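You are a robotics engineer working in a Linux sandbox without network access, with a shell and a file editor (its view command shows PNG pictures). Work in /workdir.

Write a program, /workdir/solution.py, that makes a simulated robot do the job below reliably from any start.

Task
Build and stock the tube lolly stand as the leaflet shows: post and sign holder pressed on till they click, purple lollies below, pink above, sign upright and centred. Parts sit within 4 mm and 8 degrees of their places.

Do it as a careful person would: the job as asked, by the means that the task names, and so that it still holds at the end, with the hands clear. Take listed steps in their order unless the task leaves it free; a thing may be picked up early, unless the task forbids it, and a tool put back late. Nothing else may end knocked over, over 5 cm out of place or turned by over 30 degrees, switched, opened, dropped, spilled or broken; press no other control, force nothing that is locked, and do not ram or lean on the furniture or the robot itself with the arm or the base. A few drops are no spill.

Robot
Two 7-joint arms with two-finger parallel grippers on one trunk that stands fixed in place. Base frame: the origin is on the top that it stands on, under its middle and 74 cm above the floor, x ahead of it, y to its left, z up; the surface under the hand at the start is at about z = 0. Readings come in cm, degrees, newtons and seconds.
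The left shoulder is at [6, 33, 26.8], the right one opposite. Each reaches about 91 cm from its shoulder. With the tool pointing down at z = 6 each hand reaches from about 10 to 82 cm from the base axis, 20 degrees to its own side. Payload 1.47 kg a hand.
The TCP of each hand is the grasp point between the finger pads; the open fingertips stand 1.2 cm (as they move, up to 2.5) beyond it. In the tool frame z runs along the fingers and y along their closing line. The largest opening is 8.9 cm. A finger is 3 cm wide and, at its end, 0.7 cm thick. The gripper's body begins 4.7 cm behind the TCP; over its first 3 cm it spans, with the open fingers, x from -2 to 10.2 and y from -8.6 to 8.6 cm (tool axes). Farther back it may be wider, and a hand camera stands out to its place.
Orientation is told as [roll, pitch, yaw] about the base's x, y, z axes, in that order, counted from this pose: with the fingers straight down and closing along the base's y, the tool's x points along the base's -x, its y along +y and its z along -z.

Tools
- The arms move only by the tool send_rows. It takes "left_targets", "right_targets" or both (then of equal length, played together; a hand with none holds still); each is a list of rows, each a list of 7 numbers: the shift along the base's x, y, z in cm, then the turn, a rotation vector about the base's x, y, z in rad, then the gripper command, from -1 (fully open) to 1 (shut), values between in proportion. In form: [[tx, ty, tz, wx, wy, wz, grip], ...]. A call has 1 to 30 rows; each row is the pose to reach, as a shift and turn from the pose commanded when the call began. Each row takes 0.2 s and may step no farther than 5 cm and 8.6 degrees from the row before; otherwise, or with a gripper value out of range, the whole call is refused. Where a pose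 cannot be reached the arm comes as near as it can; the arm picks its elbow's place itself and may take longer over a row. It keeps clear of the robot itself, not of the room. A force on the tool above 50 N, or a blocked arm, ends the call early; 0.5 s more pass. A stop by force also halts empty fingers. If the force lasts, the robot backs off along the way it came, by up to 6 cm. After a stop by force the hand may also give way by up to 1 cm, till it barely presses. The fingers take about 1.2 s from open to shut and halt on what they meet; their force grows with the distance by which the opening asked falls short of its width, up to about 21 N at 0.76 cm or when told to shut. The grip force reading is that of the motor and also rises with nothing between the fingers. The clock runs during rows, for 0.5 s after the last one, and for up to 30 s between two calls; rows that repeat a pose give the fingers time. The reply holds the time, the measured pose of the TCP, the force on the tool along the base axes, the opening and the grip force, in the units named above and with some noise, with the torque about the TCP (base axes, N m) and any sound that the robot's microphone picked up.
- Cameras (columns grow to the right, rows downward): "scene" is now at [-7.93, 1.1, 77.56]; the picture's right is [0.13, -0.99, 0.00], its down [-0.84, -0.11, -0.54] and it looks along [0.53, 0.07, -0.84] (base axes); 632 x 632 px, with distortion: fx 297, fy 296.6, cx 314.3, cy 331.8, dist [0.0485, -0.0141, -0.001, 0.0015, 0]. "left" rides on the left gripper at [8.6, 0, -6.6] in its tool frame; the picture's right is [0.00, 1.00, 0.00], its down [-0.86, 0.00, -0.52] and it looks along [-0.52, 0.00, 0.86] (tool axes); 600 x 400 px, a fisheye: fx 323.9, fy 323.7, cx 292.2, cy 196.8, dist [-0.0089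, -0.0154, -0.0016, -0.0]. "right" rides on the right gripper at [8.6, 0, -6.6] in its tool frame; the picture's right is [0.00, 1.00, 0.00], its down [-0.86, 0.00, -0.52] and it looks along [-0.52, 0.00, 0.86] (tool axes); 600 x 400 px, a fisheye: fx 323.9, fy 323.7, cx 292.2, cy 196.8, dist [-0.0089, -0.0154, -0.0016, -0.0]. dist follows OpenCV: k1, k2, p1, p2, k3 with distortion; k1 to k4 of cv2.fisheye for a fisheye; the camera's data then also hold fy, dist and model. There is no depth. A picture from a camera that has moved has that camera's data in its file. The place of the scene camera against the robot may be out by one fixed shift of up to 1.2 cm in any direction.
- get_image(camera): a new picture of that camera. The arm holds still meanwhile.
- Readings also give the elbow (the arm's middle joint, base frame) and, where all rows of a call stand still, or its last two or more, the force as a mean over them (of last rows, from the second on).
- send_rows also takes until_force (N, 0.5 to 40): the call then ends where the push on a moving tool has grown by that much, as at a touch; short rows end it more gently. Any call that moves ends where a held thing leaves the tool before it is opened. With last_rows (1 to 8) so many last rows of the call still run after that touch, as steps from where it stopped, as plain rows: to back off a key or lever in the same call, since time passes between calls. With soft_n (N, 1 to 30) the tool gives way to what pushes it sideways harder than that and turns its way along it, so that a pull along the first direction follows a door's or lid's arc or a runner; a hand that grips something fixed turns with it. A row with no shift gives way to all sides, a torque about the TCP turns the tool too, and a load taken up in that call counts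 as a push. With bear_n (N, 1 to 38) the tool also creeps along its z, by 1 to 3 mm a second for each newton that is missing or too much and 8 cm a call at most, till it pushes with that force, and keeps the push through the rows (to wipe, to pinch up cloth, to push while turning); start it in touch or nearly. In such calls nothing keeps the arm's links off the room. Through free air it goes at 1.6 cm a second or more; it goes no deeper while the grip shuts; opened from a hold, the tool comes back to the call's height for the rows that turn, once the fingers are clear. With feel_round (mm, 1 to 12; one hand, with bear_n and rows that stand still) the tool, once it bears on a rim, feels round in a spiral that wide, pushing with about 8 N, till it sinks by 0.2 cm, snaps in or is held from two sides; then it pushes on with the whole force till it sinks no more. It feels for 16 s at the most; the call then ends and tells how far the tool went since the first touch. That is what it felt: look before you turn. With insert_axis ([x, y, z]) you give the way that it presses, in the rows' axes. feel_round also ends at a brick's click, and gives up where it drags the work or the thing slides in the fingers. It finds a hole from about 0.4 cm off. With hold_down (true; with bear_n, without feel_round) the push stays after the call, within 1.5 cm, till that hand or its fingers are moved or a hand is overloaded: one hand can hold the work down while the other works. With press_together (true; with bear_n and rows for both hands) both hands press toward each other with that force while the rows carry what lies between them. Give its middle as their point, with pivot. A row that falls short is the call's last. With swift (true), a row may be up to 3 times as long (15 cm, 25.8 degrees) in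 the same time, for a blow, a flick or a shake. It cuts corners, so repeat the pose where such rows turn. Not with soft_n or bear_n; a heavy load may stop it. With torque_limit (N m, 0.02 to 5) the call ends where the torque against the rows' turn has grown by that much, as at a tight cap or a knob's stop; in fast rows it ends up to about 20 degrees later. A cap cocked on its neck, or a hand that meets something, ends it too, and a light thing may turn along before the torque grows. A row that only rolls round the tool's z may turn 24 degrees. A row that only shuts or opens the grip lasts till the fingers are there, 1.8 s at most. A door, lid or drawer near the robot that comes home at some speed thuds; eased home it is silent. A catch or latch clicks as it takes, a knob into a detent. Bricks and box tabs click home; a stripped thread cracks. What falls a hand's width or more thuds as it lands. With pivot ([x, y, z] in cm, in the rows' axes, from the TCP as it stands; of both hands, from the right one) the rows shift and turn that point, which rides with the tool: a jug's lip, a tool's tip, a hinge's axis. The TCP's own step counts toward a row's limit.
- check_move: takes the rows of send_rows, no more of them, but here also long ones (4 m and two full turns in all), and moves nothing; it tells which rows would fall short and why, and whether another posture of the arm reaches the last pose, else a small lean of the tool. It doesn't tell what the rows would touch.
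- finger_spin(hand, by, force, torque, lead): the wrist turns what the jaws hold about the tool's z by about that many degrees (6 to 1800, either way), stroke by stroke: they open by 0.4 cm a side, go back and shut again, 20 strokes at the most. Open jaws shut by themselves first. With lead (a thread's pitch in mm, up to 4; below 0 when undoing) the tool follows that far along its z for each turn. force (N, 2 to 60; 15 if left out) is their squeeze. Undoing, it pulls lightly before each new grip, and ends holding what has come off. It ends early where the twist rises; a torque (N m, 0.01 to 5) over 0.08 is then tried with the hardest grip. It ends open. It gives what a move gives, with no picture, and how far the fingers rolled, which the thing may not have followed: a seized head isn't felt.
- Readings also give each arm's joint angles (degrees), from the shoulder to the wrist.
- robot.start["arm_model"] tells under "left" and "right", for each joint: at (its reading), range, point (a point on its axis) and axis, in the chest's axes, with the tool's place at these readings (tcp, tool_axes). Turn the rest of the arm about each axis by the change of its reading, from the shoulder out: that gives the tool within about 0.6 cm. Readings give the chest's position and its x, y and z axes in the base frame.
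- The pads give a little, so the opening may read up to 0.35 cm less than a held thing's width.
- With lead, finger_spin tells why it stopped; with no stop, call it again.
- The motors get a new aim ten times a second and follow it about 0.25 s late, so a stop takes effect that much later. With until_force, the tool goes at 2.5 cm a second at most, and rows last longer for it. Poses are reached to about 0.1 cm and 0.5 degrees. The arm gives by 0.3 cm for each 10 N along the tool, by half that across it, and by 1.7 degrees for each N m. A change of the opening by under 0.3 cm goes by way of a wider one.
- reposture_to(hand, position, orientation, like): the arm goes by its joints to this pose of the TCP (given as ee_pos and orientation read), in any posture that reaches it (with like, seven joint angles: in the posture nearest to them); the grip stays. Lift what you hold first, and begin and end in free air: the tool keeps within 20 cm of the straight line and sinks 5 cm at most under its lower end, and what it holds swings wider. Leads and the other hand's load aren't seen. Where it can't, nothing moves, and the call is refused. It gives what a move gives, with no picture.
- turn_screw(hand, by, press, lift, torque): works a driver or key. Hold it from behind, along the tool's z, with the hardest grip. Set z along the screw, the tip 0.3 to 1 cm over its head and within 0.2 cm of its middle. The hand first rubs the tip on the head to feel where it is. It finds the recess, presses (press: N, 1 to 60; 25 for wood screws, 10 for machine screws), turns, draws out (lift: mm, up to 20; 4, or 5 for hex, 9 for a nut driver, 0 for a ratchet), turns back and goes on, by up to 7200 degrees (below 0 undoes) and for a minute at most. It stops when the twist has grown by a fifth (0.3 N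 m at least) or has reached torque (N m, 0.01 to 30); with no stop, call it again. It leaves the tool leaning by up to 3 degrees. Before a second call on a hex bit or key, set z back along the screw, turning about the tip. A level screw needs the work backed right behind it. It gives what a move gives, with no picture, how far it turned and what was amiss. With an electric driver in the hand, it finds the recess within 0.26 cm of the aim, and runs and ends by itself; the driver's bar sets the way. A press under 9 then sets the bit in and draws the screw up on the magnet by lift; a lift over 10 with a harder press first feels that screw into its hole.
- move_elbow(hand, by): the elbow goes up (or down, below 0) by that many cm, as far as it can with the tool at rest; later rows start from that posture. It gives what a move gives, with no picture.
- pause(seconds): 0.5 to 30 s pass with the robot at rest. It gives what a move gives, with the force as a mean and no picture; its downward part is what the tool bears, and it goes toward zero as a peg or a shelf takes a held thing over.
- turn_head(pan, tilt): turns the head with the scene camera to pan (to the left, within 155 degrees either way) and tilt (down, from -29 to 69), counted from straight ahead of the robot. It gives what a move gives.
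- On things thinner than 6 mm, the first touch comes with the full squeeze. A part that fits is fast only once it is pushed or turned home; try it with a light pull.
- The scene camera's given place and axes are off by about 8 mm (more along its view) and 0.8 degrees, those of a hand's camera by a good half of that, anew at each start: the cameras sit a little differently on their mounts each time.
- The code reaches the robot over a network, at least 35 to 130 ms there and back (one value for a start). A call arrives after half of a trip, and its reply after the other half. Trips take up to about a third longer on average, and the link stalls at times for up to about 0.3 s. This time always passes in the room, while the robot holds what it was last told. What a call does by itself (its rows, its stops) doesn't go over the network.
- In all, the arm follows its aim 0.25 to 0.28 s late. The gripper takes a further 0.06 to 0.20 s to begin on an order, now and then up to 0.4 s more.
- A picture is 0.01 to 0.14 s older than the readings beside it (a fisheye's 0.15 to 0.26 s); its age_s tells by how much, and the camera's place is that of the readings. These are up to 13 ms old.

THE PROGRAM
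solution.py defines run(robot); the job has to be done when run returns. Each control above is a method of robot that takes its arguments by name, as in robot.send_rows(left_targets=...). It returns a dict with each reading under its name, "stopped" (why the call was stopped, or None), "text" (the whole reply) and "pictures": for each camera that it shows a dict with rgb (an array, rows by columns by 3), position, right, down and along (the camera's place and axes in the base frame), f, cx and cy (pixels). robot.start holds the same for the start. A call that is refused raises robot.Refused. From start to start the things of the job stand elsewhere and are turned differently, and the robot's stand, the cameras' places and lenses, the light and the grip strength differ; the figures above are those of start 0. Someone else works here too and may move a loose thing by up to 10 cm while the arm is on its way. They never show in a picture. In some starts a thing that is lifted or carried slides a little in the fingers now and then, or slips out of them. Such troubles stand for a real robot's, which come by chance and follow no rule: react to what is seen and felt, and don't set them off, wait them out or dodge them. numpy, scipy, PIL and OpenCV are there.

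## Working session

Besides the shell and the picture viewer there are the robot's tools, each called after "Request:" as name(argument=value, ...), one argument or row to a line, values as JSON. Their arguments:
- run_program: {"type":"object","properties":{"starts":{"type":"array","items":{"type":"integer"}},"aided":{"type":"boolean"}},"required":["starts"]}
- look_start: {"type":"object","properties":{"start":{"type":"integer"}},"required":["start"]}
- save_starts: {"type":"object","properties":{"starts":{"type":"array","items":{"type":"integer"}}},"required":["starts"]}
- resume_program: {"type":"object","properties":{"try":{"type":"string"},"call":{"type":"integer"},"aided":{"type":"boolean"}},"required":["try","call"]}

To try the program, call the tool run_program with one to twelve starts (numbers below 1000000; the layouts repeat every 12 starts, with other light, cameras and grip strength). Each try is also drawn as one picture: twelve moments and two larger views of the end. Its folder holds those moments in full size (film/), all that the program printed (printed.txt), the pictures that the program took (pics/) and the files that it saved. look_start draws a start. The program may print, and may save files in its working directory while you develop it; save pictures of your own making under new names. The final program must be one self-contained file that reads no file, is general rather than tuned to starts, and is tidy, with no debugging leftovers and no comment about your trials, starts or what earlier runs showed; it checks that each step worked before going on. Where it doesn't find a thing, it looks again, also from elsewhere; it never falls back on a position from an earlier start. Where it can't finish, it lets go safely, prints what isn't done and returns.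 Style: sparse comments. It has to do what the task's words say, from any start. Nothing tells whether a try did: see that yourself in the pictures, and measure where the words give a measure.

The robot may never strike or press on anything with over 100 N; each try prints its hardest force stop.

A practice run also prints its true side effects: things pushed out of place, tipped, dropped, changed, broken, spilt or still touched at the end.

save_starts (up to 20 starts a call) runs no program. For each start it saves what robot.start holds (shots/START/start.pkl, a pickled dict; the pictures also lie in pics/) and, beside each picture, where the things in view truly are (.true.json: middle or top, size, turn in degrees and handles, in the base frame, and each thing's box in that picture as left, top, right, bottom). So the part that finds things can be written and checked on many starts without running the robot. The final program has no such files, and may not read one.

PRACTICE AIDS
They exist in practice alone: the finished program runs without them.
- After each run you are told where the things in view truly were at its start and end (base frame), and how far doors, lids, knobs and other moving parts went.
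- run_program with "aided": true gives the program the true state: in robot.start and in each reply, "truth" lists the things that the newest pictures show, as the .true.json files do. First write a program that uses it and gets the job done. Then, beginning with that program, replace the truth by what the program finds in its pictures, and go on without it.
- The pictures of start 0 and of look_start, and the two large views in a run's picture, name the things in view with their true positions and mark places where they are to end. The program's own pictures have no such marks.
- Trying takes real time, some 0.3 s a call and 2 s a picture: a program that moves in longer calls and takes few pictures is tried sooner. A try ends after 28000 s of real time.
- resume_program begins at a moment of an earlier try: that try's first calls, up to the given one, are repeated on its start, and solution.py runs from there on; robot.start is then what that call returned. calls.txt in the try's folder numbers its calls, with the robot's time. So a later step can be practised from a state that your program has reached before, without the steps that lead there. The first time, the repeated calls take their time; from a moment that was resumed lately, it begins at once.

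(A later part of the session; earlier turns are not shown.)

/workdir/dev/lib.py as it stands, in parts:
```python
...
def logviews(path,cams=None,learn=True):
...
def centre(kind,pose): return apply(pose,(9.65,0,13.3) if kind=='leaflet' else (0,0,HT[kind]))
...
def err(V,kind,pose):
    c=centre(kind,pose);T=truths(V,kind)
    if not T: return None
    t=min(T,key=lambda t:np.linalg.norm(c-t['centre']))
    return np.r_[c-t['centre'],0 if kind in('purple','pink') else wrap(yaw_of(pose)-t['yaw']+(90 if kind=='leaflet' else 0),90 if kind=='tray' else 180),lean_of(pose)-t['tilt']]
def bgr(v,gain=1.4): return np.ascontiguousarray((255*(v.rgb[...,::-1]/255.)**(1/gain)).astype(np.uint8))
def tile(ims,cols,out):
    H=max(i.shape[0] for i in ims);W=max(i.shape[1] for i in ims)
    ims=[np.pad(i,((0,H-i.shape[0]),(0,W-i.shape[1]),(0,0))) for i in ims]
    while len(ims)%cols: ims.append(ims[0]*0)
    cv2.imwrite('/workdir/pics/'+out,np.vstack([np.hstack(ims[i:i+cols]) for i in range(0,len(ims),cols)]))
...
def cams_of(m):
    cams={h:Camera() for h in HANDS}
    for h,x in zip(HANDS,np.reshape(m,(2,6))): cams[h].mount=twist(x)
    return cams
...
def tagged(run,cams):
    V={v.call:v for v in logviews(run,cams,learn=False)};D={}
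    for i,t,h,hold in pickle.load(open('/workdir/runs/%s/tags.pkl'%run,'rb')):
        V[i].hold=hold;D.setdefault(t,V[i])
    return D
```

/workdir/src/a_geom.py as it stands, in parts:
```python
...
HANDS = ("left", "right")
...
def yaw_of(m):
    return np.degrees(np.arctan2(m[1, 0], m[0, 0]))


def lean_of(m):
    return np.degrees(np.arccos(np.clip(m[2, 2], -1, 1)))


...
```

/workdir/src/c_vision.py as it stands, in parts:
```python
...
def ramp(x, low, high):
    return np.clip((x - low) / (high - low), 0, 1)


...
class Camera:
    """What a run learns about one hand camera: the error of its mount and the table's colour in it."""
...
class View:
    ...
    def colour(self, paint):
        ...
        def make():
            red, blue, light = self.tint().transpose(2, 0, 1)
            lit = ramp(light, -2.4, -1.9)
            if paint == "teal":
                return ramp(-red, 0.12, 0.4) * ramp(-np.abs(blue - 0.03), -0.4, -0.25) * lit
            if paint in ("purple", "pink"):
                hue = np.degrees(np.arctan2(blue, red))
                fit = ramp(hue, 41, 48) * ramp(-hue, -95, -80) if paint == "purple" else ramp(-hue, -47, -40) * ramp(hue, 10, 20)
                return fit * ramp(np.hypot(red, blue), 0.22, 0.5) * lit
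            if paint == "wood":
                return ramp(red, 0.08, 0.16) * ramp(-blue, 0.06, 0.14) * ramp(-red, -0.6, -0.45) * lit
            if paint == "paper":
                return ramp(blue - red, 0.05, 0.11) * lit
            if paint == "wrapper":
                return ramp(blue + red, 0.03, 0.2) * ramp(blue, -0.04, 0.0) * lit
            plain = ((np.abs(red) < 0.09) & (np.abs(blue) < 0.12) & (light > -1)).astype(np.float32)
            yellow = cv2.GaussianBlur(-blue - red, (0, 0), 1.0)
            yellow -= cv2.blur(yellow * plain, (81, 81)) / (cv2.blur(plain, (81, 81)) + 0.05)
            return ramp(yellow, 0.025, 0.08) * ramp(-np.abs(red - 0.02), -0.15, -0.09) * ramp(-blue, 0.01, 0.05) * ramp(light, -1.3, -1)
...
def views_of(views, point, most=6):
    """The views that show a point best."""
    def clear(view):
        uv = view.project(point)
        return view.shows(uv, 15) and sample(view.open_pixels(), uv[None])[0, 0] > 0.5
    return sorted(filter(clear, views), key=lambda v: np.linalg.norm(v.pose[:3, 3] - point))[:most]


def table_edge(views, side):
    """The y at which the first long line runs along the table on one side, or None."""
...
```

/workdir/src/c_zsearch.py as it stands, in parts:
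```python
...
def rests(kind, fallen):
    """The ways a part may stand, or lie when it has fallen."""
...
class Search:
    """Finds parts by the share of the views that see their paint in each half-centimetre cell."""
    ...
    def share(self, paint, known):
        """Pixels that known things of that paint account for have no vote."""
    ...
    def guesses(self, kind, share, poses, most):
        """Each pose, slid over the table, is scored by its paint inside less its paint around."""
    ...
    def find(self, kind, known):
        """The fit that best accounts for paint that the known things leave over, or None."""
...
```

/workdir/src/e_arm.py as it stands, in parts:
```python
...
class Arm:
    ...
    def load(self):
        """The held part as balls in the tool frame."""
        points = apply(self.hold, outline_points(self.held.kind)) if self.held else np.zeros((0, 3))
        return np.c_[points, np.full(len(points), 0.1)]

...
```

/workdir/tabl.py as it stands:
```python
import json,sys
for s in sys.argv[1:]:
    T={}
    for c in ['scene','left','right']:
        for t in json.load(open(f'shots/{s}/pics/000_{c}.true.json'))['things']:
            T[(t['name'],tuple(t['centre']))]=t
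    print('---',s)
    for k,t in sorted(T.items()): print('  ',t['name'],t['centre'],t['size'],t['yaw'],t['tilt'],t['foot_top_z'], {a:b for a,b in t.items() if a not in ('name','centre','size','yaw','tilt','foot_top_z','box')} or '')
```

```bash
cd /workdir && cat src/f_plan.py; cat dev/lib.py dev/rec.py dev/fake.py; cat /tmp/t1.py
```

```text
# ---------------------------------------------------------------- choosing grasps

# Height of the gripped spot, how far the fingertips go past it, the width there, and the turn of the jaws about the part.
GRIPS = {
    "purple": [(6.6, 1.3, 2.12, 0)],
    "pink": [(6.6, 1.3, 2.12, 0)],
    "post": [(12.2, 1.3, 0.83, 0), (8.6, 1.0, 2.06, 0), (8.6, 1.0, 2.06, 90)],
    "tier": [(1.9, 0.8, 2.05, 0)],
    "holder": [(6.9, 1.3, 1.4, 0), (6.9, 1.3, 4.0, 90)],
    "sign": [(7.6, 1.4, 0.3, 0)],
}


class Grasp:
    """A way for one arm to take a part: the tool's pose in the part's frame, and the openings."""

    def __init__(self, arm, kind, grip, pitch, depth):
        height, _, self.width, yaw = grip
        axes = tool_axes(yaw, pitch)
        self.arm, self.kind = arm, kind
        self.pose = frame(height * UP + axes[:, 2] * (depth - fingertip(self.width)), axes)
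        self.opening = self.width + (0.6 if kind == "tier" else 1.6)
        self.cost = abs(pitch) / 15 + (pitch > 0) * 0.2 + 3 * GRIPS[kind].index(grip) + 2 * (grip[1] - depth)


def likenesses(kind):
    """Turns that leave a part as it is."""
    return [upright(0, 0, 0, yaw) for yaw in range(0, 360, 15 if kind in LOLLIES else 180)]


def backed(pose, by):
    return pose @ frame((0, 0, -by))


def pose_costs(arm, poses, opening, but):
    """What speaks against each tool pose: little room on the way in and out, or joints near their limits."""
    balls = gripper_balls(opening)
    costs = np.full(len(poses), np.inf)
    gaps = np.min([arm.tool_gap([backed(p, by) for p in poses], balls, but) for by in (0, 2, 5)], 0)
    own = [s for part in but for s in part.solids() if s.paint != "hole"]
    if own:
        centres = np.array([apply(p, balls[:, :3]) for p in poses])
        gaps[least_gap(own, centres, balls[:, 3] + 0.3 * (balls[:, 3] > 0.9)) < 0.05] = 0
    alive = np.nonzero(gaps > 0.25)[0]
    if len(alive):
        ways = [[poses[i], backed(poses[i], 7), shifted(poses[i], 7 * UP)] for i in alive]
        q, fine = arm.chain.solve(ways)
        room = arm.link_gap(q, balls, other_resting=True).reshape(-1, 3).min(1)
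        q, fine = q.reshape(-1, 3, 7), fine.reshape(-1, 3).all(1)
        fine &= (room > 0.5) & (np.ptp(q, axis=1).max(1) < 45)
        slack = np.minimum(q - arm.chain.limits[:, 0], arm.chain.limits[:, 1] - q).min((1, 2))
        roll, wrist = np.abs(q[..., 6]).max(1), np.abs(q[..., 5]).min(1)
        strain = ramp(-slack, -15, -5) + 2 * ramp(roll, 140, 170) + roll / 400 + 2 * ramp(-wrist, -30, -8)
        crowding = 4 * ramp(-gaps[alive], -1.5, -0.25) + ramp(-gaps[alive], -4, -1.5) + 2 * ramp(-room, -4, -0.5)
        stretch = np.linalg.norm([poses[i][:2, 3] - arm.chain.shoulder[:2] for i in alive], axis=1)
        across = -np.sign(arm.chain.shoulder[1]) * np.array([poses[i][1, 3] for i in alive])
        costs[alive] = np.where(fine, strain + crowding + 2 * ramp(stretch, 45, 75) + 3 * ramp(across, 3, 33), np.inf)
    return costs


def best_turn(arm, kind, places, in_part, opening, but):
    """The cheapest of the tool poses that hold a part at one of `places`: its cost, and the part's pose."""
    turned = [place @ same for place in places for same in likenesses(kind)]
    costs = pose_costs(arm, [t @ in_part for t in turned], opening, but)
    return costs.min(), turned[costs.argmin()]


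def plan_grasp(arms, part, goals, support=()):
    """The grasp that suits both where a part is and where it has to go."""
    lying = lean_of(part.pose) > 30
    pitches = (-45, 45, -55, 55, -35, 35, -65, 65) if lying else (0, -15, 15, -30, 30, -45, 45)
    grasps = [Grasp(arm, part.kind, grip, pitch, depth) for arm in arms for grip in GRIPS[part.kind] for pitch in pitches
              for depth in ((grip[1], 0.0, -0.5, -0.9, -1.3) if lying else (grip[1], grip[1] - 0.6))]
    best, least = None, np.inf
    for grasp in sorted(grasps, key=lambda g: g.cost):
        if grasp.cost >= least:
            break
        cost, source = best_turn(grasp.arm, part.kind, [part.pose], grasp.pose, grasp.opening, [part])
        if grasp.cost + cost < least:
            cost += best_turn(grasp.arm, part.kind, goals, grasp.pose, grasp.width + 0.8, [part, *support])[0]
            if grasp.cost + cost < least:
                best, least = grasp, grasp.cost + cost
                best.source, best.total = source, least
    return best


def choose_viewpoint(arm, target, wishes, but=()):
    """Of the wishes (cost, yaw, pitch, distance), the best free pose with a clear sight of the target."""
    wishes = np.array(wishes, float)
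    poses = np.array([viewpoint(target, *w[1:]) for w in wishes])
    balls = np.vstack([gripper_balls(arm.width), arm.load()])
    q, fine = arm.chain.solve(poses)
    room = np.minimum(arm.tool_gap(poses, balls), arm.link_gap(q, balls))
    eyes = poses[:, :3, :3] @ CAMERA_AT + poses[:, :3, 3]
    sight = target + unit(eyes - target)[:, None] * np.linspace(3.0, wishes[:, 3] - 6, 12).T[..., None]
    centres, radii = arm.other.body()
    clear = (cdist(sight.reshape(-1, 3), centres) - radii).min(1).reshape(len(q), -1).min(1)
    clear = np.minimum(clear, least_gap(arm.table.solids(but) + arm.table.columns + TRUNK, sight, np.zeros(12)))
    costs = wishes[:, 0] + 4 * ramp(-clear, -1.2, 0) + 2 * ramp(-room, -4, -2) + np.abs(q - arm.joints).max(1) / 250
    costs += 2 * ramp(-np.abs(q[:, 5]), -25, -8)
    return [poses[i] for i in np.argsort(costs) if fine[i] and room[i] > 2][:3]
import glob,pickle,time,os
for _f in sorted(glob.glob('/workdir/src/*.py'),key=lambda f:f.replace('a_','a0')): exec(compile(open(_f).read(),_f,'exec'))
np.set_printoptions(precision=2,suppress=True,linewidth=170)
def tool_of(st,h): return frame(st[h+'_ee_pos'],Rotation.from_euler('xyz',st[h+'_orientation'],degrees=True).as_matrix()@TOOL_DOWN)
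COLS=[cylinder(5,0,31,None,6,y) for y in (-33,33)]
def logviews(path,cams=None,learn=True):
    log=pickle.load(open('/workdir/runs/'+path+'/log.pkl','rb'));out=[];last=log[0][2]
    cams=cams or {h:Camera() for h in HANDS}
    for i,(n,k,r) in enumerate(log):
        if isinstance(r,dict) and 'clock' in r: last=r
        if n=='get_image':
            h=k['camera'];T=tool_of(last,h)
            v=View(r['pictures'][h],cams[h],finger_solids(T,last[h+'_width'])+COLS+TRUNK);v.hand=h;v.truth=r.get('truth');v.call=i;v.state=last;v.tool=T;out.append(v)
            if learn and len(out)<=13: v.learn_table()
    return out
KN={'foot':'weighted stand foot','tier':'upper tier','sign':'stand sign','post':'stand post','holder':'sign holder','purple':'purple tube lolly','pink':'pink tube lolly','leaflet':'leaflet','tray':'lolly tray','block':'parts block','rest':'sign rest'}
HT={'foot':1.9,'tier':1.2,'sign':4.5,'post':7.35,'holder':3.9,'purple':4,'pink':4,'tray':1.1,'block':1.3,'rest':1}
def centre(kind,pose): return apply(pose,(9.65,0,13.3) if kind=='leaflet' else (0,0,HT[kind]))
def truths(V,kind):
    T={}
    for v in V:
        for t in v.truth or []:
            if KN[kind] in t['name']: T[tuple(t['centre'])]=t
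    return list(T.values())
def err(V,kind,pose):
    c=centre(kind,pose);T=truths(V,kind)
    if not T: return None
    t=min(T,key=lambda t:np.linalg.norm(c-t['centre']))
    return np.r_[c-t['centre'],0 if kind in('purple','pink') else wrap(yaw_of(pose)-t['yaw']+(90 if kind=='leaflet' else 0),90 if kind=='tray' else 180),lean_of(pose)-t['tilt']]
def bgr(v,gain=1.4): return np.ascontiguousarray((255*(v.rgb[...,::-1]/255.)**(1/gain)).astype(np.uint8))
def tile(ims,cols,out):
    H=max(i.shape[0] for i in ims);W=max(i.shape[1] for i in ims)
    ims=[np.pad(i,((0,H-i.shape[0]),(0,W-i.shape[1]),(0,0))) for i in ims]
    while len(ims)%cols: ims.append(ims[0]*0)
    cv2.imwrite('/workdir/pics/'+out,np.vstack([np.hstack(ims[i:i+cols]) for i in range(0,len(ims),cols)]))
def draw(v,kind,pose,others=(),size=380,pad=12,gain=1.4,marks=True):
    e=Edges(v,kind,pose,2,others);pts=e.expected if len(e.expected) else v.project(pose[:3,3])[None]
    c=(pts.max(0)+pts.min(0))/2;r=(pts.max(0)-pts.min(0)).max()/2+pad;s=size/(2*r)
    M=np.array([[-s,0,size/2+s*c[0]],[0,-s,size/2+s*c[1]]]);im=cv2.warpAffine(bgr(v,gain),M,(size,size),flags=cv2.INTER_CUBIC)
    if marks:
      for p,f,w,o in zip(e.expected,e.found,e.weight,e.outline):
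        P=lambda p:tuple(int(x) for x in np.round((M@np.r_[p,1])*16))
        cv2.circle(im,P(p),20,((0,255,0) if o else (255,255,0)) if w>.3 else (0,0,255),-1,cv2.LINE_AA,4)
        if w>.3: cv2.line(im,P(p),P(f),(255,0,255),1,cv2.LINE_AA,4)
    return im
def ortho(v,o,ex,ey,w,h,s=40,grid=1.,gain=1.5):
    a=np.arange(w[0]*s,w[1]*s)/s;b=np.arange(h[1]*s,h[0]*s,-1)/s
    P=np.array(o,float)+a[None,:,None]*np.array(ex,float)+b[:,None,None]*np.array(ey,float)
    uv=v.project(P).astype(np.float32);im=cv2.remap(bgr(v,gain),uv[...,0],uv[...,1],cv2.INTER_CUBIC);ov=im.copy()
    for x in np.arange(np.ceil(w[0]/grid)*grid,w[1],grid):
        u=int(round((x-w[0])*s));cv2.line(ov,(u,0),(u,im.shape[0]),(255,0,0),1);[cv2.putText(i,'%g'%x,(u+1,10),0,.35,(0,255,255)) for i in (im,ov)]
    for y in np.arange(np.ceil(h[0]/grid)*grid,h[1],grid):
        u=int(round((h[1]-y)*s));cv2.line(ov,(0,u),(im.shape[1],u),(255,0,0),1);[cv2.putText(i,'%g'%y,(0,u-1),0,.35,(0,255,255)) for i in (im,ov)]
    return cv2.addWeighted(im,.75,ov,.25,0)
def cams_of(m):
    cams={h:Camera() for h in HANDS}
    for h,x in zip(HANDS,np.reshape(m,(2,6))): cams[h].mount=twist(x)
    return cams
def mv(c): return np.r_[c.mount[:3,3],np.degrees(rotvec(c.mount[:3,:3]))]
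def tagged(run,cams):
    V={v.call:v for v in logviews(run,cams,learn=False)};D={}
    for i,t,h,hold in pickle.load(open('/workdir/runs/%s/tags.pkl'%run,'rb')):
        V[i].hold=hold;D.setdefault(t,V[i])
    return D


# ---- development recorder
import pickle as _pk, time as _tm
class _Rec:
    def __init__(s, robot):
        s._r=robot; s.start=robot.start; s.Refused=robot.Refused; s.log=[('start',{},robot.start)]; s._t={}
        s._note(robot.start)
    def _note(s,r):
        if r.get('truth'): s.truth=r['truth']
    def __getattr__(s,name):
        f=getattr(s._r,name)
        def call(**k):
            try: r=f(**k)
            except s.Refused as e:
                s.log.append((name,k,str(e))); print('   [refused %s: %s]'%(name,str(e)[:200])); raise
            s.log.append((name,k,r)); s._note(r)
            extra=[l for l in r['text'].split('\n') if not l.startswith(('left','right','chest','head','clock','taken','truth'))]
            extra=[l for l in extra if 'as much as was asked' not in l]
            if extra: print('   [%d %s %s]'%(len(s.log)-1,name,extra))
            return r
        return call
_run=run
def run(robot):
    rec=_Rec(robot); t=_tm.time(); c=_tm.process_time()
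    globals()['REC']=rec
    try: _run(rec)
    finally:
        for n,k,r in rec.log:
            if isinstance(r,dict) and n=='start': r['pictures'].pop('scene',None)
        _pk.dump(rec.log,open('log.pkl','wb'))
        print('real %.0f s, cpu %.0f s'%(_tm.time()-t,_tm.process_time()-c))
import json,pickle
def truth_parts(s):
    V=logviews('006_start%d'%s,learn=False);T={}
    for v in V:
        for t in v.truth or []: T[(t['name'],tuple(t['centre']))]=t
    for c in ['scene','left','right']:
        for t in json.load(open(f'/workdir/shots/{s}/pics/000_{c}.true.json'))['things']: T[(t['name'],tuple(t['centre']))]=t
    out=[]
    for t in T.values():
        k=[k for k in KN if KN[k] in t['name']]
        if not k: continue
        k=k[0];c=np.array(t['centre'])
        if k=='leaflet': P=upright(c[0]-9.65,c[1],0,t['yaw']+90)
        else:
            P=upright(*c,t['yaw'])
            if t['tilt']>30: P=LYING[s](c)
            P=P@frame((0,0,-HT[k]))
        out.append(Part(k,P))
    return out
LYING={1:lambda c:frame(c,turn('z',176)@turn('x',-92)),7:lambda c:frame(c,turn('z',-58)@turn('y',-81))}
class Fake:
    class Refused(Exception): pass
    def __init__(s,n):
        s.start=pickle.load(open('/workdir/shots/%d/start.pkl'%n,'rb'));s.C={h:Chain(s.start,h) for h in HANDS};s.st=dict(s.start);s.calls=0
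    def put(s,h,q):
        P=s.C[h].forward(q)[0];s.st=dict(s.st);s.st.update({h+'_joint angles':list(q),h+'_ee_pos':P[:3,3],h+'_orientation':Rotation.from_matrix(P[:3,:3]@TOOL_DOWN).as_euler('xyz',degrees=True),'text':'','stopped':None})
    def send_rows(s,**k):
        s.calls+=1
        for h in HANDS:
            if h+'_targets' in k:
                P=tool_of(s.st,h);q=np.array(s.st[h+'_joint angles'],float)
                for r in k[h+'_targets']:
                    q=s.C[h].solve([frame(P[:3,3]+r[:3],cv2.Rodrigues(np.array(r[3:6]))[0]@P[:3,:3])],q)[0][0]
                s.put(h,q)
                s.st[h+'_width']=max((1-r[6])*4.45,getattr(s,'w',0))
        return s.st
    def reposture_to(s,hand,position,orientation,like):
        s.calls+=1;s.put(hand,np.array(like));return s.st
exec(open('/workdir/dev/lib.py').read());exec(open('/workdir/dev/fake.py').read())
import sys
for s in map(int,sys.argv[1:]):
    R=Fake(s);L=Link(R);T=Table();T.parts=truth_parts(s)
    A=[Arm(L,h,T) for h in HANDS];A[0].other,A[1].other=A[1],A[0]
    foot=T.all('foot')[0];t0=time.time();print('--',s,[k for k in KN if not T.all(k)])
    for a in A: a.travel(a.rest)
    def do(part,goals,support):
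        t=time.time();g=plan_grasp(A,part,goals,support)
        if g is None: print('  NO PLAN',part.kind,part.pose[:3,3]);part.pose=goals[0];return
        a=g.arm;tp=time.time()-t;P=g.source@g.pose;R.w=0
        try:
            a.open_to(g.opening);a.travel(backed(P,6));a.reach(P);part.pose=g.source;a.held=part;a.hold=inverse(g.pose);a.held_width=g.width;R.w=g.width;a.grip=1
            a.reach(shifted(P,3*UP))
            c,goal=best_turn(a,part.kind,goals,g.pose,g.width+.8,[part,*support]);Q=goal@g.pose
            a.travel(shifted(Q,(5 if part.kind=='tier' else 3)*UP));a.reach(Q);R.w=0;a.open_to(g.width+.8);a.reach(backed(Q,4));a.travel(a.rest)
        except Setback as e: print('  SETBACK',e,a.tool[:3,3],a.joints,a.held and 1);part.pose=goals[0];a.held=None;R.put(a.hand,a.chain.solve([a.rest])[0][0])
        if g.total>4 or len(sys.argv)<3: print('  %s %s %s cost %.1f pitch %.0f w %.1f  t %.1f %.1f'%(part.kind,g.source[:3,3],a.hand,g.total,lean_of(g.pose@frame(rotation=TOOL_DOWN)),g.width,tp,time.time()-t))
    for p,c in zip(T.all('purple'),FOOT_CUPS): do(p,[foot.pose@frame((*c,1.8))],[])
    do(T.all('post')[0],[foot.pose@frame((0,0,2))],[])
    do(T.all('tier')[0],[foot.pose@frame((0,0,12.7))],T.all('post'))
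    do(T.all('holder')[0],[foot.pose@frame((0,0,15.1))],[])
    for p,c in zip(T.all('pink'),TIER_CUPS): do(p,[foot.pose@frame((*c,13.1))],[])
    do(T.all('sign')[0],[foot.pose@frame((0,0,21.3))],[])
    print('  total %.0f s, calls %d'%(time.time()-t0,R.calls))
```

```bash
cd /workdir && cat /tmp/x1.py; cat /tmp/t7.py; cat /tmp/sv.py; python3 tabl.py 11
```

```text
np.set_printoptions(precision=2,suppress=True,linewidth=170)
def run(robot):
    L=Link(robot);T=Table();T.right=-52;T.left=62
    A=[Arm(L,h,T) for h in HANDS];A[0].other,A[1].other=A[1],A[0]
    for k,*p in [('foot',36.8,-4.1,0,82),('tier',35,17.2,0,46),('post',19.4,11.4,.8,-108),('holder',3.4,17.2,0,-92),('sign',20.5,-8.8,.6,-68),('rest',20.5,-8.8,0,-68),
        ('block',19.4+3.5*np.cos(np.radians(-108)),11.4+3.5*np.sin(np.radians(-108)),0,-108),('tray',33,39,0,0),('tray',33,-25,0,0),('leaflet',50,10.8,0,0),
        ('pink',14.6,-18,0,0),('pink',20.2,-16.9,0,0),('pink',31,-16.5,0,0),('pink',37.7,-36.1,0,0),('purple',22.3,19.3,0,0),('purple',30.7,51.3,0,0),('purple',46.8,28.1,0,0),('purple',48.6,39.6,0,0)]:
        T.parts.append(Part(k,upright(*p)))
    foot=T.all('foot')[0];tags=[]
    def look(a,tag):
        a.look();tags.append((len(REC.log)-1,tag,a.hand,a.held and a.hold));_pk.dump(tags,open('tags.pkl','wb'))
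    def say(a,t):
        print(t,'z %.2f'%(a.tool@a.hold)[2,3],'tcp',a.tool[:3,3],'F',a.reading('contact_force'),'w',a.width,'clicks',L.clicks)
    def tr(name): print('   truth',[(t['centre'],t['yaw'],t['tilt']) for t in REC.truth if name in t['name']])
    for a in A: a.travel(a.rest)
    def do(part,goal,entry,force,support=(),witness=True,off=(0,0)):
        g=plan_grasp(A,part,[goal],support);a=g.arm;k=part.kind;P=g.source@g.pose
        print('==',k,a.hand,'cost %.1f'%g.total,g.width,lean_of(P@frame(rotation=TOOL_DOWN)).round())
        a.other.travel(a.other.rest)
        a.open_to(g.opening);a.travel(backed(P,7),within=.1);look(a,k+' hover');a.reach(P,1.5,.05);look(a,k+' at')
        a.grip=1.;a.rows([np.zeros(6)]);a.rows([np.zeros(6)]*2);part.pose=g.source;a.held=part;a.hold=inverse(a.tool)@g.source;a.held_width=a.width
        say(a,'gripped');a.glide(shifted(a.tool,3.5*UP),1.);say(a,'lifted');look(a,k+' lifted')
        c,goal=best_turn(a,k,[goal],inverse(a.hold),g.width+.8,[part,*support]);Q=shifted(goal@inverse(a.hold),(*off,0))
        a.travel(shifted(Q,(entry+1)*UP),within=.03);look(a,k+' above')
        if witness:
            y=yaw_of(a.tool)+180;w=[(abs(abs(wrap(yy-y))-90)/30+abs(p+15)/30+(d-22)/10,yy,p,d) for yy in range(0,360,15) for p in (0,-15,-25) for d in (22,28,34)]
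            o=a.other;ps=choose_viewpoint(o,goal[:3,3]+(entry+.7)*UP,w);o.open_to(8.9);print('witness',any(o.try_travel(p) for p in ps),o.tool[:3,3]);look(o,k+' witness')
        say(a,'above')
        s=a.glide(shifted(Q,-.6*UP),.3,until_force=5);say(a,'touch %s'%bool(s))
        for f in force:
            s=a.glide(shifted(a.tool,-.8*UP),.1,until_force=f);say(a,'press %d %s'%(f,bool(s)))
        look(a,k+' in')
        a.open_to(g.width+(.6 if k=='tier' else 1.2));part.pose=goal;say(a,'opened');a.reach(backed(a.tool,6));look(a,k+' out');tr(k)
        if witness: look(a.other,k+' witness out')
        return a
    try:
        if 0:
          for p,c,off in zip(T.all('purple'),FOOT_CUPS,[(0,0),(.15,0),(0,.3),(0,0)]): do(p,foot.pose@frame((*c,1.8)),1.4,[],witness=off==(0,0),off=off)
        do(T.all('post')[0],foot.pose@frame((0,0,2)),1.8,[10,15])
        do(T.all('tier')[0],foot.pose@frame((0,0,12.7)),4,[5],T.all('post'))
        do(T.all('holder')[0],foot.pose@frame((0,0,15.1)),1.6,[10,15])
        for p,c in zip(T.all('pink'),TIER_CUPS): do(p,foot.pose@frame((*c,13.1)),1.4,[],witness=False)
        do(T.all('sign')[0],foot.pose@frame((0,0,21.3)),1.6,[5])
    except Setback as e: print('SETBACK',e)
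exec(open('/workdir/dev/lib.py').read());exec(open('/workdir/dev/fake.py').read())
cams=cams_of(np.load('dev/mount0.npy'));logviews('006_start0',cams);D=tagged('009_start0',cams)
D7=tagged('007_start0',cams)
T=Table();T.parts=truth_parts(0);ims=[];rng=np.random.default_rng(0)
foot=T.all('foot')[0];F0=foot.pose
def fit_held(vs,k,tool,hold,O,reaches=(14,7,3,2)):
    pose=tool@hold;pad=tool@frame((0,0,1.2));rest=inverse(pad)@pose;eyes=[v.pose for v in vs]
    def scene(x): 
        p=pad@twist(x)@rest;return [(v,e,k,p) for v,e in zip(vs,eyes)]
    f=Fit(scene,(.3,.05,.5,.5,5,.5),reaches,O);f.pose=scene(f.x)[0][3];return f
for k,z,D_ in [('purple',1.8,D7),('post',2,D),('tier',12.6,D),('holder',15.06,D),('pink',13,D)]:
    v=D_[k+' above'];w=D_.get(k+' witness');p=T.all(k)[0];true=v.tool@v.hold;p.pose=true
    if w: w.screens=w.screens+finger_solids(v.tool,v.state[v.hand+'_width'])+[box(7,12,-25,-4.7).moved(v.tool)]
    O=T.solids([p])
    for vs in ([v],[v,w]) if w else ([v],):
        for d in [(0,0,0,0,0,0),(0,0,.6,0,0,0),(.2,0,-.3,0,6,0),(-.2,0,.3,0,-6,0)]:
            f=fit_held(vs,k,v.tool,frame((0,0,1.2))@twist(np.array(d,float))@frame((0,0,-1.2))@v.hold,O)
            e=inverse(true)@f.pose
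            print(k,len(vs),d,e[:3,3],np.degrees(rotvec(e[:3,:3])),'sup',np.array(f.each),'err',f.error[[0,2,4]])
    ims+=[draw(u,k,f.pose,O,size=300) for u in vs]
    for u in vs:
        g=fit_part([u],'foot',F0,(.3,.3,0,0,0,2),(6,3,2),T.solids([foot]));print('    foot',g.pose[:2,3]-F0[:2,3],yaw_of(g.pose).round(1),round(g.support,2))
    p.pose=F0@frame((0,0,z)) if k not in LOLLIES else upright(0,0,-50)
tile(ims,5,'a.png')
def rpy(m): return Rotation.from_matrix(m[:3,:3]@TOOL_DOWN).as_euler('xyz',degrees=True).tolist()
def run(robot):
    C={h:Chain(robot.start,h) for h in HANDS}
    def jump(h,P):
        q,ok=C[h].solve([P])
        try: r=robot.reposture_to(hand=h,position=P[:3,3].tolist(),orientation=rpy(P),like=q[0].tolist())
        except robot.Refused: return
        if np.abs(q[0]-r[h+'_joint angles']).max()>15: print(q.round(),r[h+'_joint angles'])
    rows={h+'_targets':[[0,0,(38-robot.start[h+'_ee_pos'][2])*(i+1)/6,0,0,0,-1] for i in range(6)] for h in HANDS}
    robot.send_rows(**rows)
    park={'left':frame((36,42,38),tool_axes(180)),'right':frame((38,-33,38),tool_axes(180))}
    jump('right',park['right']);jump('left',park['left'])
    V={'left':[((24,38,0),180,5,46),((14,46,0),-140,8,44),((40,42,0),-90,12,46),((46,16,5),20,0,46),((38,8,0),-90,5,48),((14,15,0),-130,5,46),((22,8,0),180,5,46)],
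       'right':[((22,-32,0),180,5,46),((40,-38,0),-90,0,46),((46,-12,5),-20,0,46),((36,-8,0),90,5,48),((14,-16,0),165,-8,50),((22,-4,0),180,5,46)]}
    for h in HANDS:
        for t,y,p,d in V[h]:
            jump(h,viewpoint(t,y,p,d));robot.get_image(camera=h)
        jump(h,park[h])
--- 11
   grape lolly tray [33.0, 39.0, 1.1] [13.5, 14.0, 2.2] -90.0 0 [0.0, 2.2] 
   leaflet [59.7, -1.0, 13.3] [42.0, 19.3, 26.5] -94.0 0 [0.0, 26.5] 
   pink tube lolly [14.6, -19.5, 4.0] [2.2, 2.2, 8.0] -55.0 0 [0.0, 8.0] 
   pink tube lolly [29.7, -10.7, 4.0] [2.2, 2.2, 8.0] 81.0 0 [0.0, 8.0] 
   pink tube lolly [41.4, -31.5, 4.4] [2.2, 2.2, 8.0] -46.0 0 [0.4, 8.4] 
   pink tube lolly [41.4, -16.3, 4.0] [2.2, 2.2, 8.0] 129.0 0 [0.0, 8.0] 
   purple tube lolly [21.5, 40.1, 4.0] [2.2, 2.2, 8.0] -33.0 0 [0.0, 8.0] 
   purple tube lolly [33.1, 27.9, 4.0] [2.2, 2.2, 8.0] -94.0 0 [0.0, 8.0] 
   purple tube lolly [34.6, 49.5, 4.0] [2.2, 2.2, 8.0] -44.0 0 [0.0, 8.0] 
   purple tube lolly [44.2, 20.9, 4.0] [2.2, 2.2, 8.0] -128.0 0 [0.0, 8.0] 
   sign holder [13.2, -10.4, 3.9] [4.0, 1.6, 7.8] 172.0 0 [0.0, 7.8] 
   sign rest [23.2, -9.7, 1.0] [8.0, 5.0, 2.0] -93.0 0 [0.0, 2.0] 
   stand post [16.2, 9.1, 8.2] [2.7, 2.7, 14.7] -84.0 0 [0.8, 15.5] 
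   stand sign [23.2, -9.7, 5.1] [11.0, 0.3, 9.0] -93.0 0 [0.6, 9.6] 
   upper tier [14.6, 21.5, 1.2] [11.4, 11.4, 2.4] 3.0 0 [0.0, 2.4] 
   weighted stand foot [35.3, 7.7, 1.9] [17.2, 17.2, 3.8] -81.0 0 [0.0, 3.8] 
```

View /workdir/start0/pics/000_scene.png

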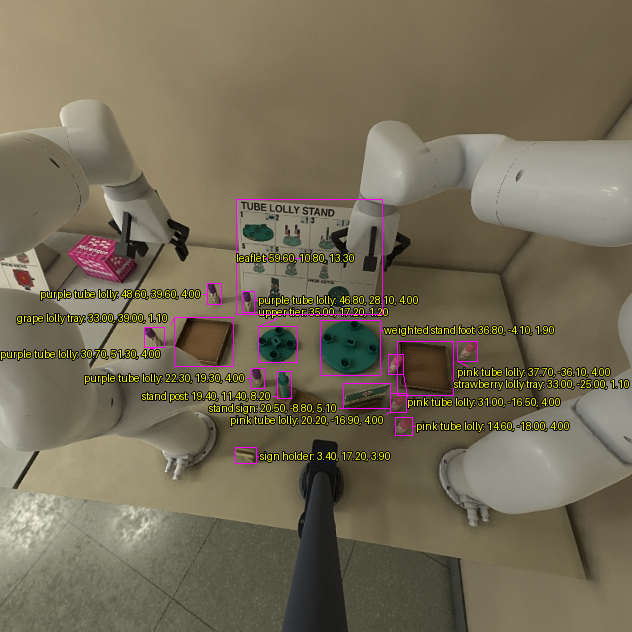

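```bash
cd /workdir && for s in 0 1 2 3 4 5 6 7 8 9 10 11; do python3 tabl.py $s | grep -i -E "leaflet" ; done; ls runs | head -50
```

```text
   leaflet [59.6, 10.8, 13.3] [42.0, 19.3, 26.5] -90.0 0 [0.0, 26.5] 
   leaflet [57.8, 14.1, 13.3] [42.0, 19.3, 26.5] -91.0 0 [0.0, 26.5] 
   leaflet [56.4, 4.4, 13.3] [42.0, 19.3, 26.5] -90.0 0 [0.0, 26.5] 
   leaflet [59.2, 3.6, 13.3] [42.0, 19.3, 26.5] -94.0 0 [0.0, 26.5] 
   leaflet [61.6, -7.7, 13.3] [42.0, 19.3, 26.5] -90.0 0 [0.0, 26.5] 
   leaflet [59.7, 9.2, 13.3] [42.0, 19.3, 26.5] -91.0 0 [0.0, 26.5] 
   leaflet [58.5, 3.2, 13.3] [42.0, 19.3, 26.5] -92.0 0 [0.0, 26.5] 
   leaflet [61.0, 4.2, 13.3] [42.0, 19.3, 26.5] -90.0 0 [0.0, 26.5] 
   leaflet [61.4, -8.1, 13.3] [42.0, 19.3, 26.5] -91.0 0 [0.0, 26.5] 
   leaflet [55.6, -1.6, 13.3] [42.0, 19.3, 26.5] -89.0 0 [0.0, 26.5] 
   leaflet [61.4, 5.7, 13.3] [42.0, 19.3, 26.5] -90.0 0 [0.0, 26.5] 
   leaflet [59.7, -1.0, 13.3] [42.0, 19.3, 26.5] -94.0 0 [0.0, 26.5] 
002_start1
003_start0
004_start0
005_start0
006_start0
006_start1
006_start10
006_start11
006_start2
006_start3
006_start4
006_start5
006_start6
006_start7
006_start8
006_start9
007_start0
008_start0
009_start0
```

```bash
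cd /workdir && python3 - <<'E'
import re
s=open('src/c_vision.py').read()
s=s.replace('return ramp(blue - red, 0.05, 0.11) * lit','return ramp(blue - red, 0.05, 0.11) * ramp(light, -1.0, -0.7) * ramp(-np.hypot(red, blue), -0.36, -0.28)')
open('src/c_vision.py','w').write(s)
E
cat > /tmp/t10.py <<'E'
exec(open('/workdir/dev/lib.py').read())
import sys
def print_debug(kind,fallen,score,fit): print('      ',kind,fallen,'%.2f %.2f'%(score,fit.support),fit.count,centre(kind,fit.pose),round(lean_of(fit.pose)),round(yaw_of(fit.pose)),err(V,kind,fit.pose))
for s in map(int,sys.argv[1:]):
    cams={h:Camera() for h in HANDS};V=logviews('006_start%d'%s,cams);t=time.time()
    lo,hi=(-10,table_edge(V,-1)),(70,table_edge(V,1))
    S=Search(V,lo,hi);print(s)
    sh=S.share('paper',[]);g=S.guesses('leaflet',sh,rests('leaflet',False),2);print('   ',[(round(a,2),err(V,'leaflet',b)) for a,b in g],[len(S.views_of('leaflet',b)) for a,b in g])
    f=S.find('leaflet',[])
E
python3 /tmp/t10.py 0 1 2 3 4 5 6 7 8 9 10 11
```

```text
0
    [(np.float64(0.68), array([-0.21, -0.47,  0.  ,  0.  ,  0.  ])), (np.float64(0.64), array([-1.04,  0.43,  0.  , -3.  ,  0.  ]))] [3, 3]
       leaflet False 0.68 0.58 527 [59.63 10.59 13.3 ] 0 0 [ 0.03 -0.21  0.    0.47  0.  ]
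       leaflet False 0.64 0.57 529 [59.62 10.59 13.3 ] 0 1 [ 0.02 -0.21  0.    0.51  0.  ]
1
    [(np.float64(0.66), array([ 0.26,  0.13,  0.  , -2.  ,  0.  ])), (np.float64(0.63), array([ 0.91, -0.68,  0.  ,  4.  ,  0.  ]))] [3, 3]
       leaflet False 0.66 0.49 519 [58.47 13.84 13.3 ] 0 -1 [ 0.67 -0.26  0.   -0.15  0.  ]
       leaflet False 0.63 0.51 518 [58.47 13.81 13.3 ] 0 -1 [ 0.67 -0.29  0.   -0.08  0.  ]
2
    [(np.float64(0.65), array([ 0.49, -0.07,  0.  ,  0.  ,  0.  ])), (np.float64(0.61), array([-0.17,  1.21,  0.  , -6.  ,  0.  ]))] [1, 2]
       leaflet False 0.61 0.54 408 [56.43  4.55 13.3 ] 0 -1 [ 0.03  0.15  0.   -0.72  0.  ]
3
    [(np.float64(0.71), array([-0.64,  0.13,  0.  ,  1.  ,  0.  ])), (np.float64(0.6), array([-0.81,  2.89,  0.  , -5.  ,  0.  ]))] [1, 1]
4
    [(np.float64(0.66), array([  1.44,   1.06,   0.  , -12.  ,   0.  ])), (np.float64(0.65), array([ 2.29,  0.19,  0.  , -9.  ,  0.  ]))] [3, 3]
       leaflet False 0.66 0.43 429 [61.98 -7.41 13.3 ] 0 -1 [ 0.38  0.29  0.   -1.47  0.  ]
       leaflet False 0.65 0.71 428 [61.98 -7.62 13.3 ] 0 0 [0.38 0.08 0.   0.34 0.  ]
5
    [(np.float64(0.69), array([-0.31, -0.37,  0.  ,  1.  ,  0.  ])), (np.float64(0.66), array([ 0.36,  0.53,  0.  , -2.  ,  0.  ]))] [3, 3]
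       leaflet False 0.69 0.56 517 [60.07  9.15 13.3 ] 0 -2 [ 0.37 -0.05  0.   -0.61  0.  ]
       leaflet False 0.66 0.55 486 [60.15  9.17 13.3 ] 0 -1 [ 0.45 -0.03  0.   -0.24  0.  ]
6
    [(np.float64(0.67), array([-0.44,  0.03,  0.  , -1.  ,  0.  ])), (np.float64(0.66), array([ 1.06, -0.47,  0.  , -1.  ,  0.  ]))] [1, 1]
7
    [(np.float64(0.58), array([-1.27,  2.41,  0.  , -6.  ,  0.  ])), (np.float64(0.57), array([  1.19,   3.03,   0.  , -15.  ,   0.  ]))] [1, 2]
       leaflet False 0.57 0.19 322 [62.19  5.73 13.3 ] 0 -8 [ 1.19  1.53  0.   -7.66  0.  ]
8
    [(np.float64(0.68), array([  1.14,   1.46,   0.  , -11.  ,   0.  ])), (np.float64(0.65), array([-1.01,  2.59,  0.  , -8.  ,  0.  ]))] [3, 3]
       leaflet False 0.68 0.24 427 [61.82 -7.53 13.3 ] 0 -4 [ 0.42  0.57  0.   -2.86  0.  ]
       leaflet False 0.65 0.25 444 [60.76 -6.96 13.3 ] 0 -2 [-0.64  1.14  0.   -1.36  0.  ]
9
    [(np.float64(0.58), array([-1.04,  1.33,  0.  , -4.  ,  0.  ])), (np.float64(0.56), array([-0.71, -0.07,  0.  , -1.  ,  0.  ]))] [3, 2]
       leaflet False 0.58 0.27 557 [56.06 -1.02 13.3 ] 0 -1 [ 0.46  0.58  0.   -2.15  0.  ]
       leaflet False 0.56 0.56 392 [56.19 -2.05 13.3 ] 0 1 [ 0.59 -0.45  0.   -0.12  0.  ]
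10
    [(np.float64(0.64), array([-0.84,  1.53,  0.  , -3.  ,  0.  ])), (np.float64(0.59), array([1.81, 0.72, 0.  , 3.  , 0.  ]))] [2, 2]
       leaflet False 0.64 0.45 329 [61.75  5.84 13.3 ] 0 -1 [ 0.35  0.14  0.   -0.96  0.  ]
       leaflet False 0.59 0.54 324 [62.59  5.47 13.3 ] 0 1 [ 1.19 -0.23  0.    0.63  0.  ]
11
    [(np.float64(0.71), array([ 0.69, -0.01,  0.  , -5.  ,  0.  ])), (np.float64(0.68), array([-0.31,  0.99,  0.  , -5.  ,  0.  ]))] [1, 1]
```

```bash
cd /workdir && cat > /tmp/t11.py <<'E'
exec(open('/workdir/dev/lib.py').read());exec(open('/workdir/dev/fake.py').read())
cams=cams_of(np.load('dev/mount0.npy'));logviews('006_start0',cams);D=tagged('009_start0',cams);D7=tagged('007_start0',cams)
print(list(D),list(D7))
tile([bgr(v,1.2) for v in (D7['purple above'],D7['purple witness'],D['post above'],D['post witness'],D['holder above'],D['holder witness'])],2,'a.png')
E
python3 /tmp/t11.py
```

```text
['post hover', 'post at', 'post lifted', 'post above', 'post witness', 'post in', 'post out', 'post witness out', 'tier hover', 'tier at', 'tier lifted', 'tier above', 'tier witness', 'tier in', 'tier out', 'tier witness out', 'holder hover', 'holder at', 'holder lifted', 'holder above', 'holder witness', 'holder in', 'holder out', 'holder witness out', 'pink hover', 'pink at', 'pink lifted', 'pink above', 'pink in', 'pink out'] ['purple hover', 'purple at', 'purple lifted', 'purple above', 'purple witness', 'purple in', 'purple out', 'purple witness out', 'post hover', 'post at', 'post lifted', 'post above']
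```

View /workdir/pics/a.png

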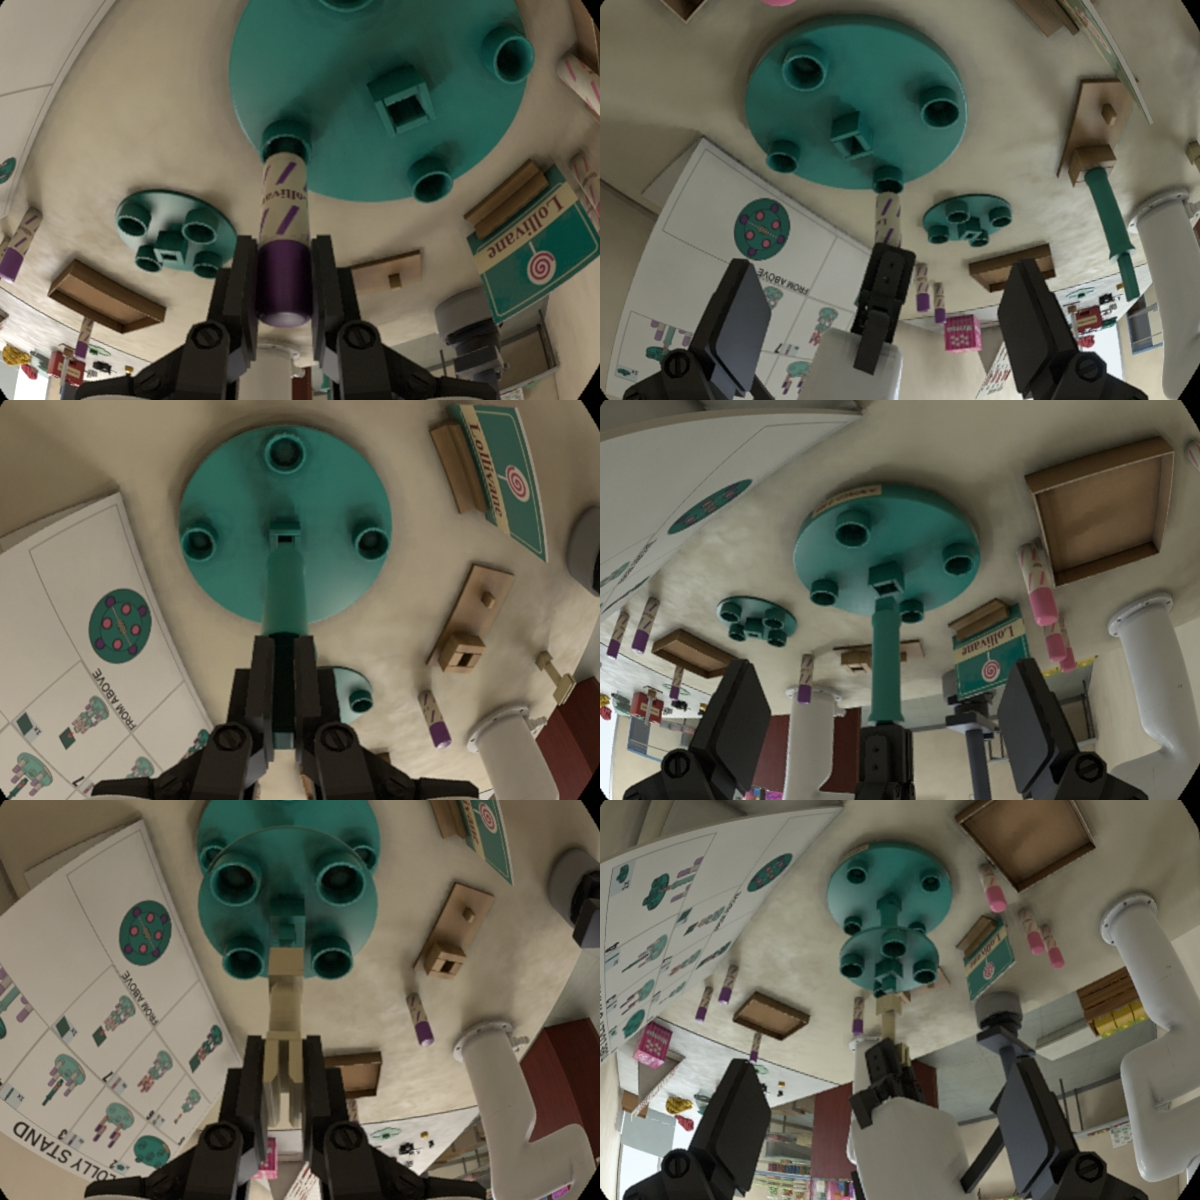

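```bash
cd /workdir && grep -v "^   \[" runs/009_start0/printed.txt | cut -c1-200 | head -70; ls runs/009_start0; tail -5 runs/009_start0/calls.txt
```

```text
== post left cost 0.6 0.83 0.0
gripped z 0.80 tcp [19.37 11.36 14.25] F [ 0.6 -0.2  0. ] w 0.84 clicks 0
lifted z 4.26 tcp [19.45 11.4  17.71] F [-0.5  0.  -0.8] w 0.84 clicks 0
witness True [ 47.8  -10.52  17.75]
above z 4.86 tcp [36.78 -4.11 18.31] F [ 0.6 -0.6 -0.9] w 0.84 clicks 0
touch True z 2.01 tcp [36.79 -4.19 15.46] F [ 1.2  0.3 -1.3] w 0.84 clicks 0
press 10 True z 2.01 tcp [36.8  -4.19 15.46] F [0.4 0.1 0.4] w 0.84 clicks 0
press 15 True z 2.01 tcp [36.8  -4.19 15.46] F [0.  0.8 1. ] w 0.84 clicks 0
opened z 2.01 tcp [36.71 -4.19 15.46] F [ 0.5  0.1 -0.2] w 2.02 clicks 0
   truth [([36.8, -4.1, 9.4], -98.0, 0)]
== tier left cost 2.4 2.05 0.0
gripped z 0.00 tcp [35.02 17.18  3.69] F [-0.1 -0.6  0.4] w 2.02 clicks 0
lifted z 3.58 tcp [34.98 17.17  7.27] F [-0.3  0.5 -0.5] w 2.02 clicks 0
witness True [ 47.77 -10.42  30.59]
above z 17.66 tcp [36.71 -4.12 21.35] F [-0.9 -0.2 -0.2] w 2.02 clicks 0
touch True z 12.61 tcp [36.75 -4.11 16.3 ] F [ 0.7 -0.4  1. ] w 2.02 clicks 0
press 5 True z 12.61 tcp [36.76 -4.11 16.3 ] F [-0.1  0.   1.4] w 2.02 clicks 0
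opened z 12.61 tcp [36.77 -4.04 16.3 ] F [-0.2  0.2  0.3] w 2.63 clicks 0
   truth [([36.8, -4.1, 13.8], -98.0, 0)]
== holder left cost 3.3 1.6 15.0
gripped z 0.00 tcp [ 3.43 16.96  8.03] F [-0.3  0.3  0.2] w 1.43 clicks 0
lifted z 3.51 tcp [ 3.45 16.99 11.54] F [-0.5  0.4 -0.4] w 1.43 clicks 0
witness True [ 49.3  -16.54  33.99]
above z 17.71 tcp [36.81 -4.36 25.74] F [-0.1 -0.5  0.6] w 1.43 clicks 0
touch True z 15.59 tcp [36.82 -4.4  23.62] F [ 0.3 -0.2 -1.4] w 1.43 clicks 0
press 10 False z 15.51 tcp [36.85 -4.49 23.54] F [-1.4  1.4  9.4] w 1.43 clicks 0
press 15 False z 15.06 tcp [36.87 -4.52 23.09] F [-0.7  1.2 13.5] w 1.43 clicks 0
opened z 15.06 tcp [36.86 -4.5  23.09] F [-0.2 -0.5  0.3] w 2.74 clicks 0
   truth [([36.8, -4.2, 19.0], -99.0, 1)]
== pink right cost 5.3 2.12 30.0
gripped z -0.00 tcp [ 14.52 -17.42   7.67] F [-0.5  0.8 -0.3] w 2.18 clicks 0
lifted z 3.55 tcp [ 14.44 -17.38  11.22] F [-0.3 -0.4 -0.5] w 2.18 clicks 0
above z 15.54 tcp [33.93 -0.47 23.21] F [ 0.   0.5 -0.4] w 2.18 clicks 0
touch True z 12.94 tcp [33.92 -0.33 20.61] F [ 0.4 -0.5  0.8] w 2.18 clicks 0
opened z 12.94 tcp [33.92 -0.33 20.61] F [-0.3 -0.2  0.4] w 3.31 clicks 0
   truth [([34.4, -0.8, 17.0], 165.0, 0), ([31.0, -16.5, 4.0], 3.0, 0), ([20.2, -16.9, 4.0], 93.0, 0), ([37.7, -36.1, 4.0], -101.0, 0)]
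== pink left cost 4.5 2.12 0.0
gripped z 0.00 tcp [ 20.16 -16.89   7.78] F [ 0.3  0.  -0.4] w 2.14 clicks 0
lifted z 3.52 tcp [ 20.19 -16.9   11.3 ] F [ 0.6 -0.4 -1.2] w 2.14 clicks 0
SETBACK the pink slipped out of the fingers
real 174 s, cpu 21 s
calls.txt
film
film.png
log.pkl
pics
printed.txt
solution.py
tags.pkl
132 177.7 s send_rows
133 179.1 s send_rows
134 179.2 s get_image
135 181.4 s send_rows
136 183.6 s reposture_to
```

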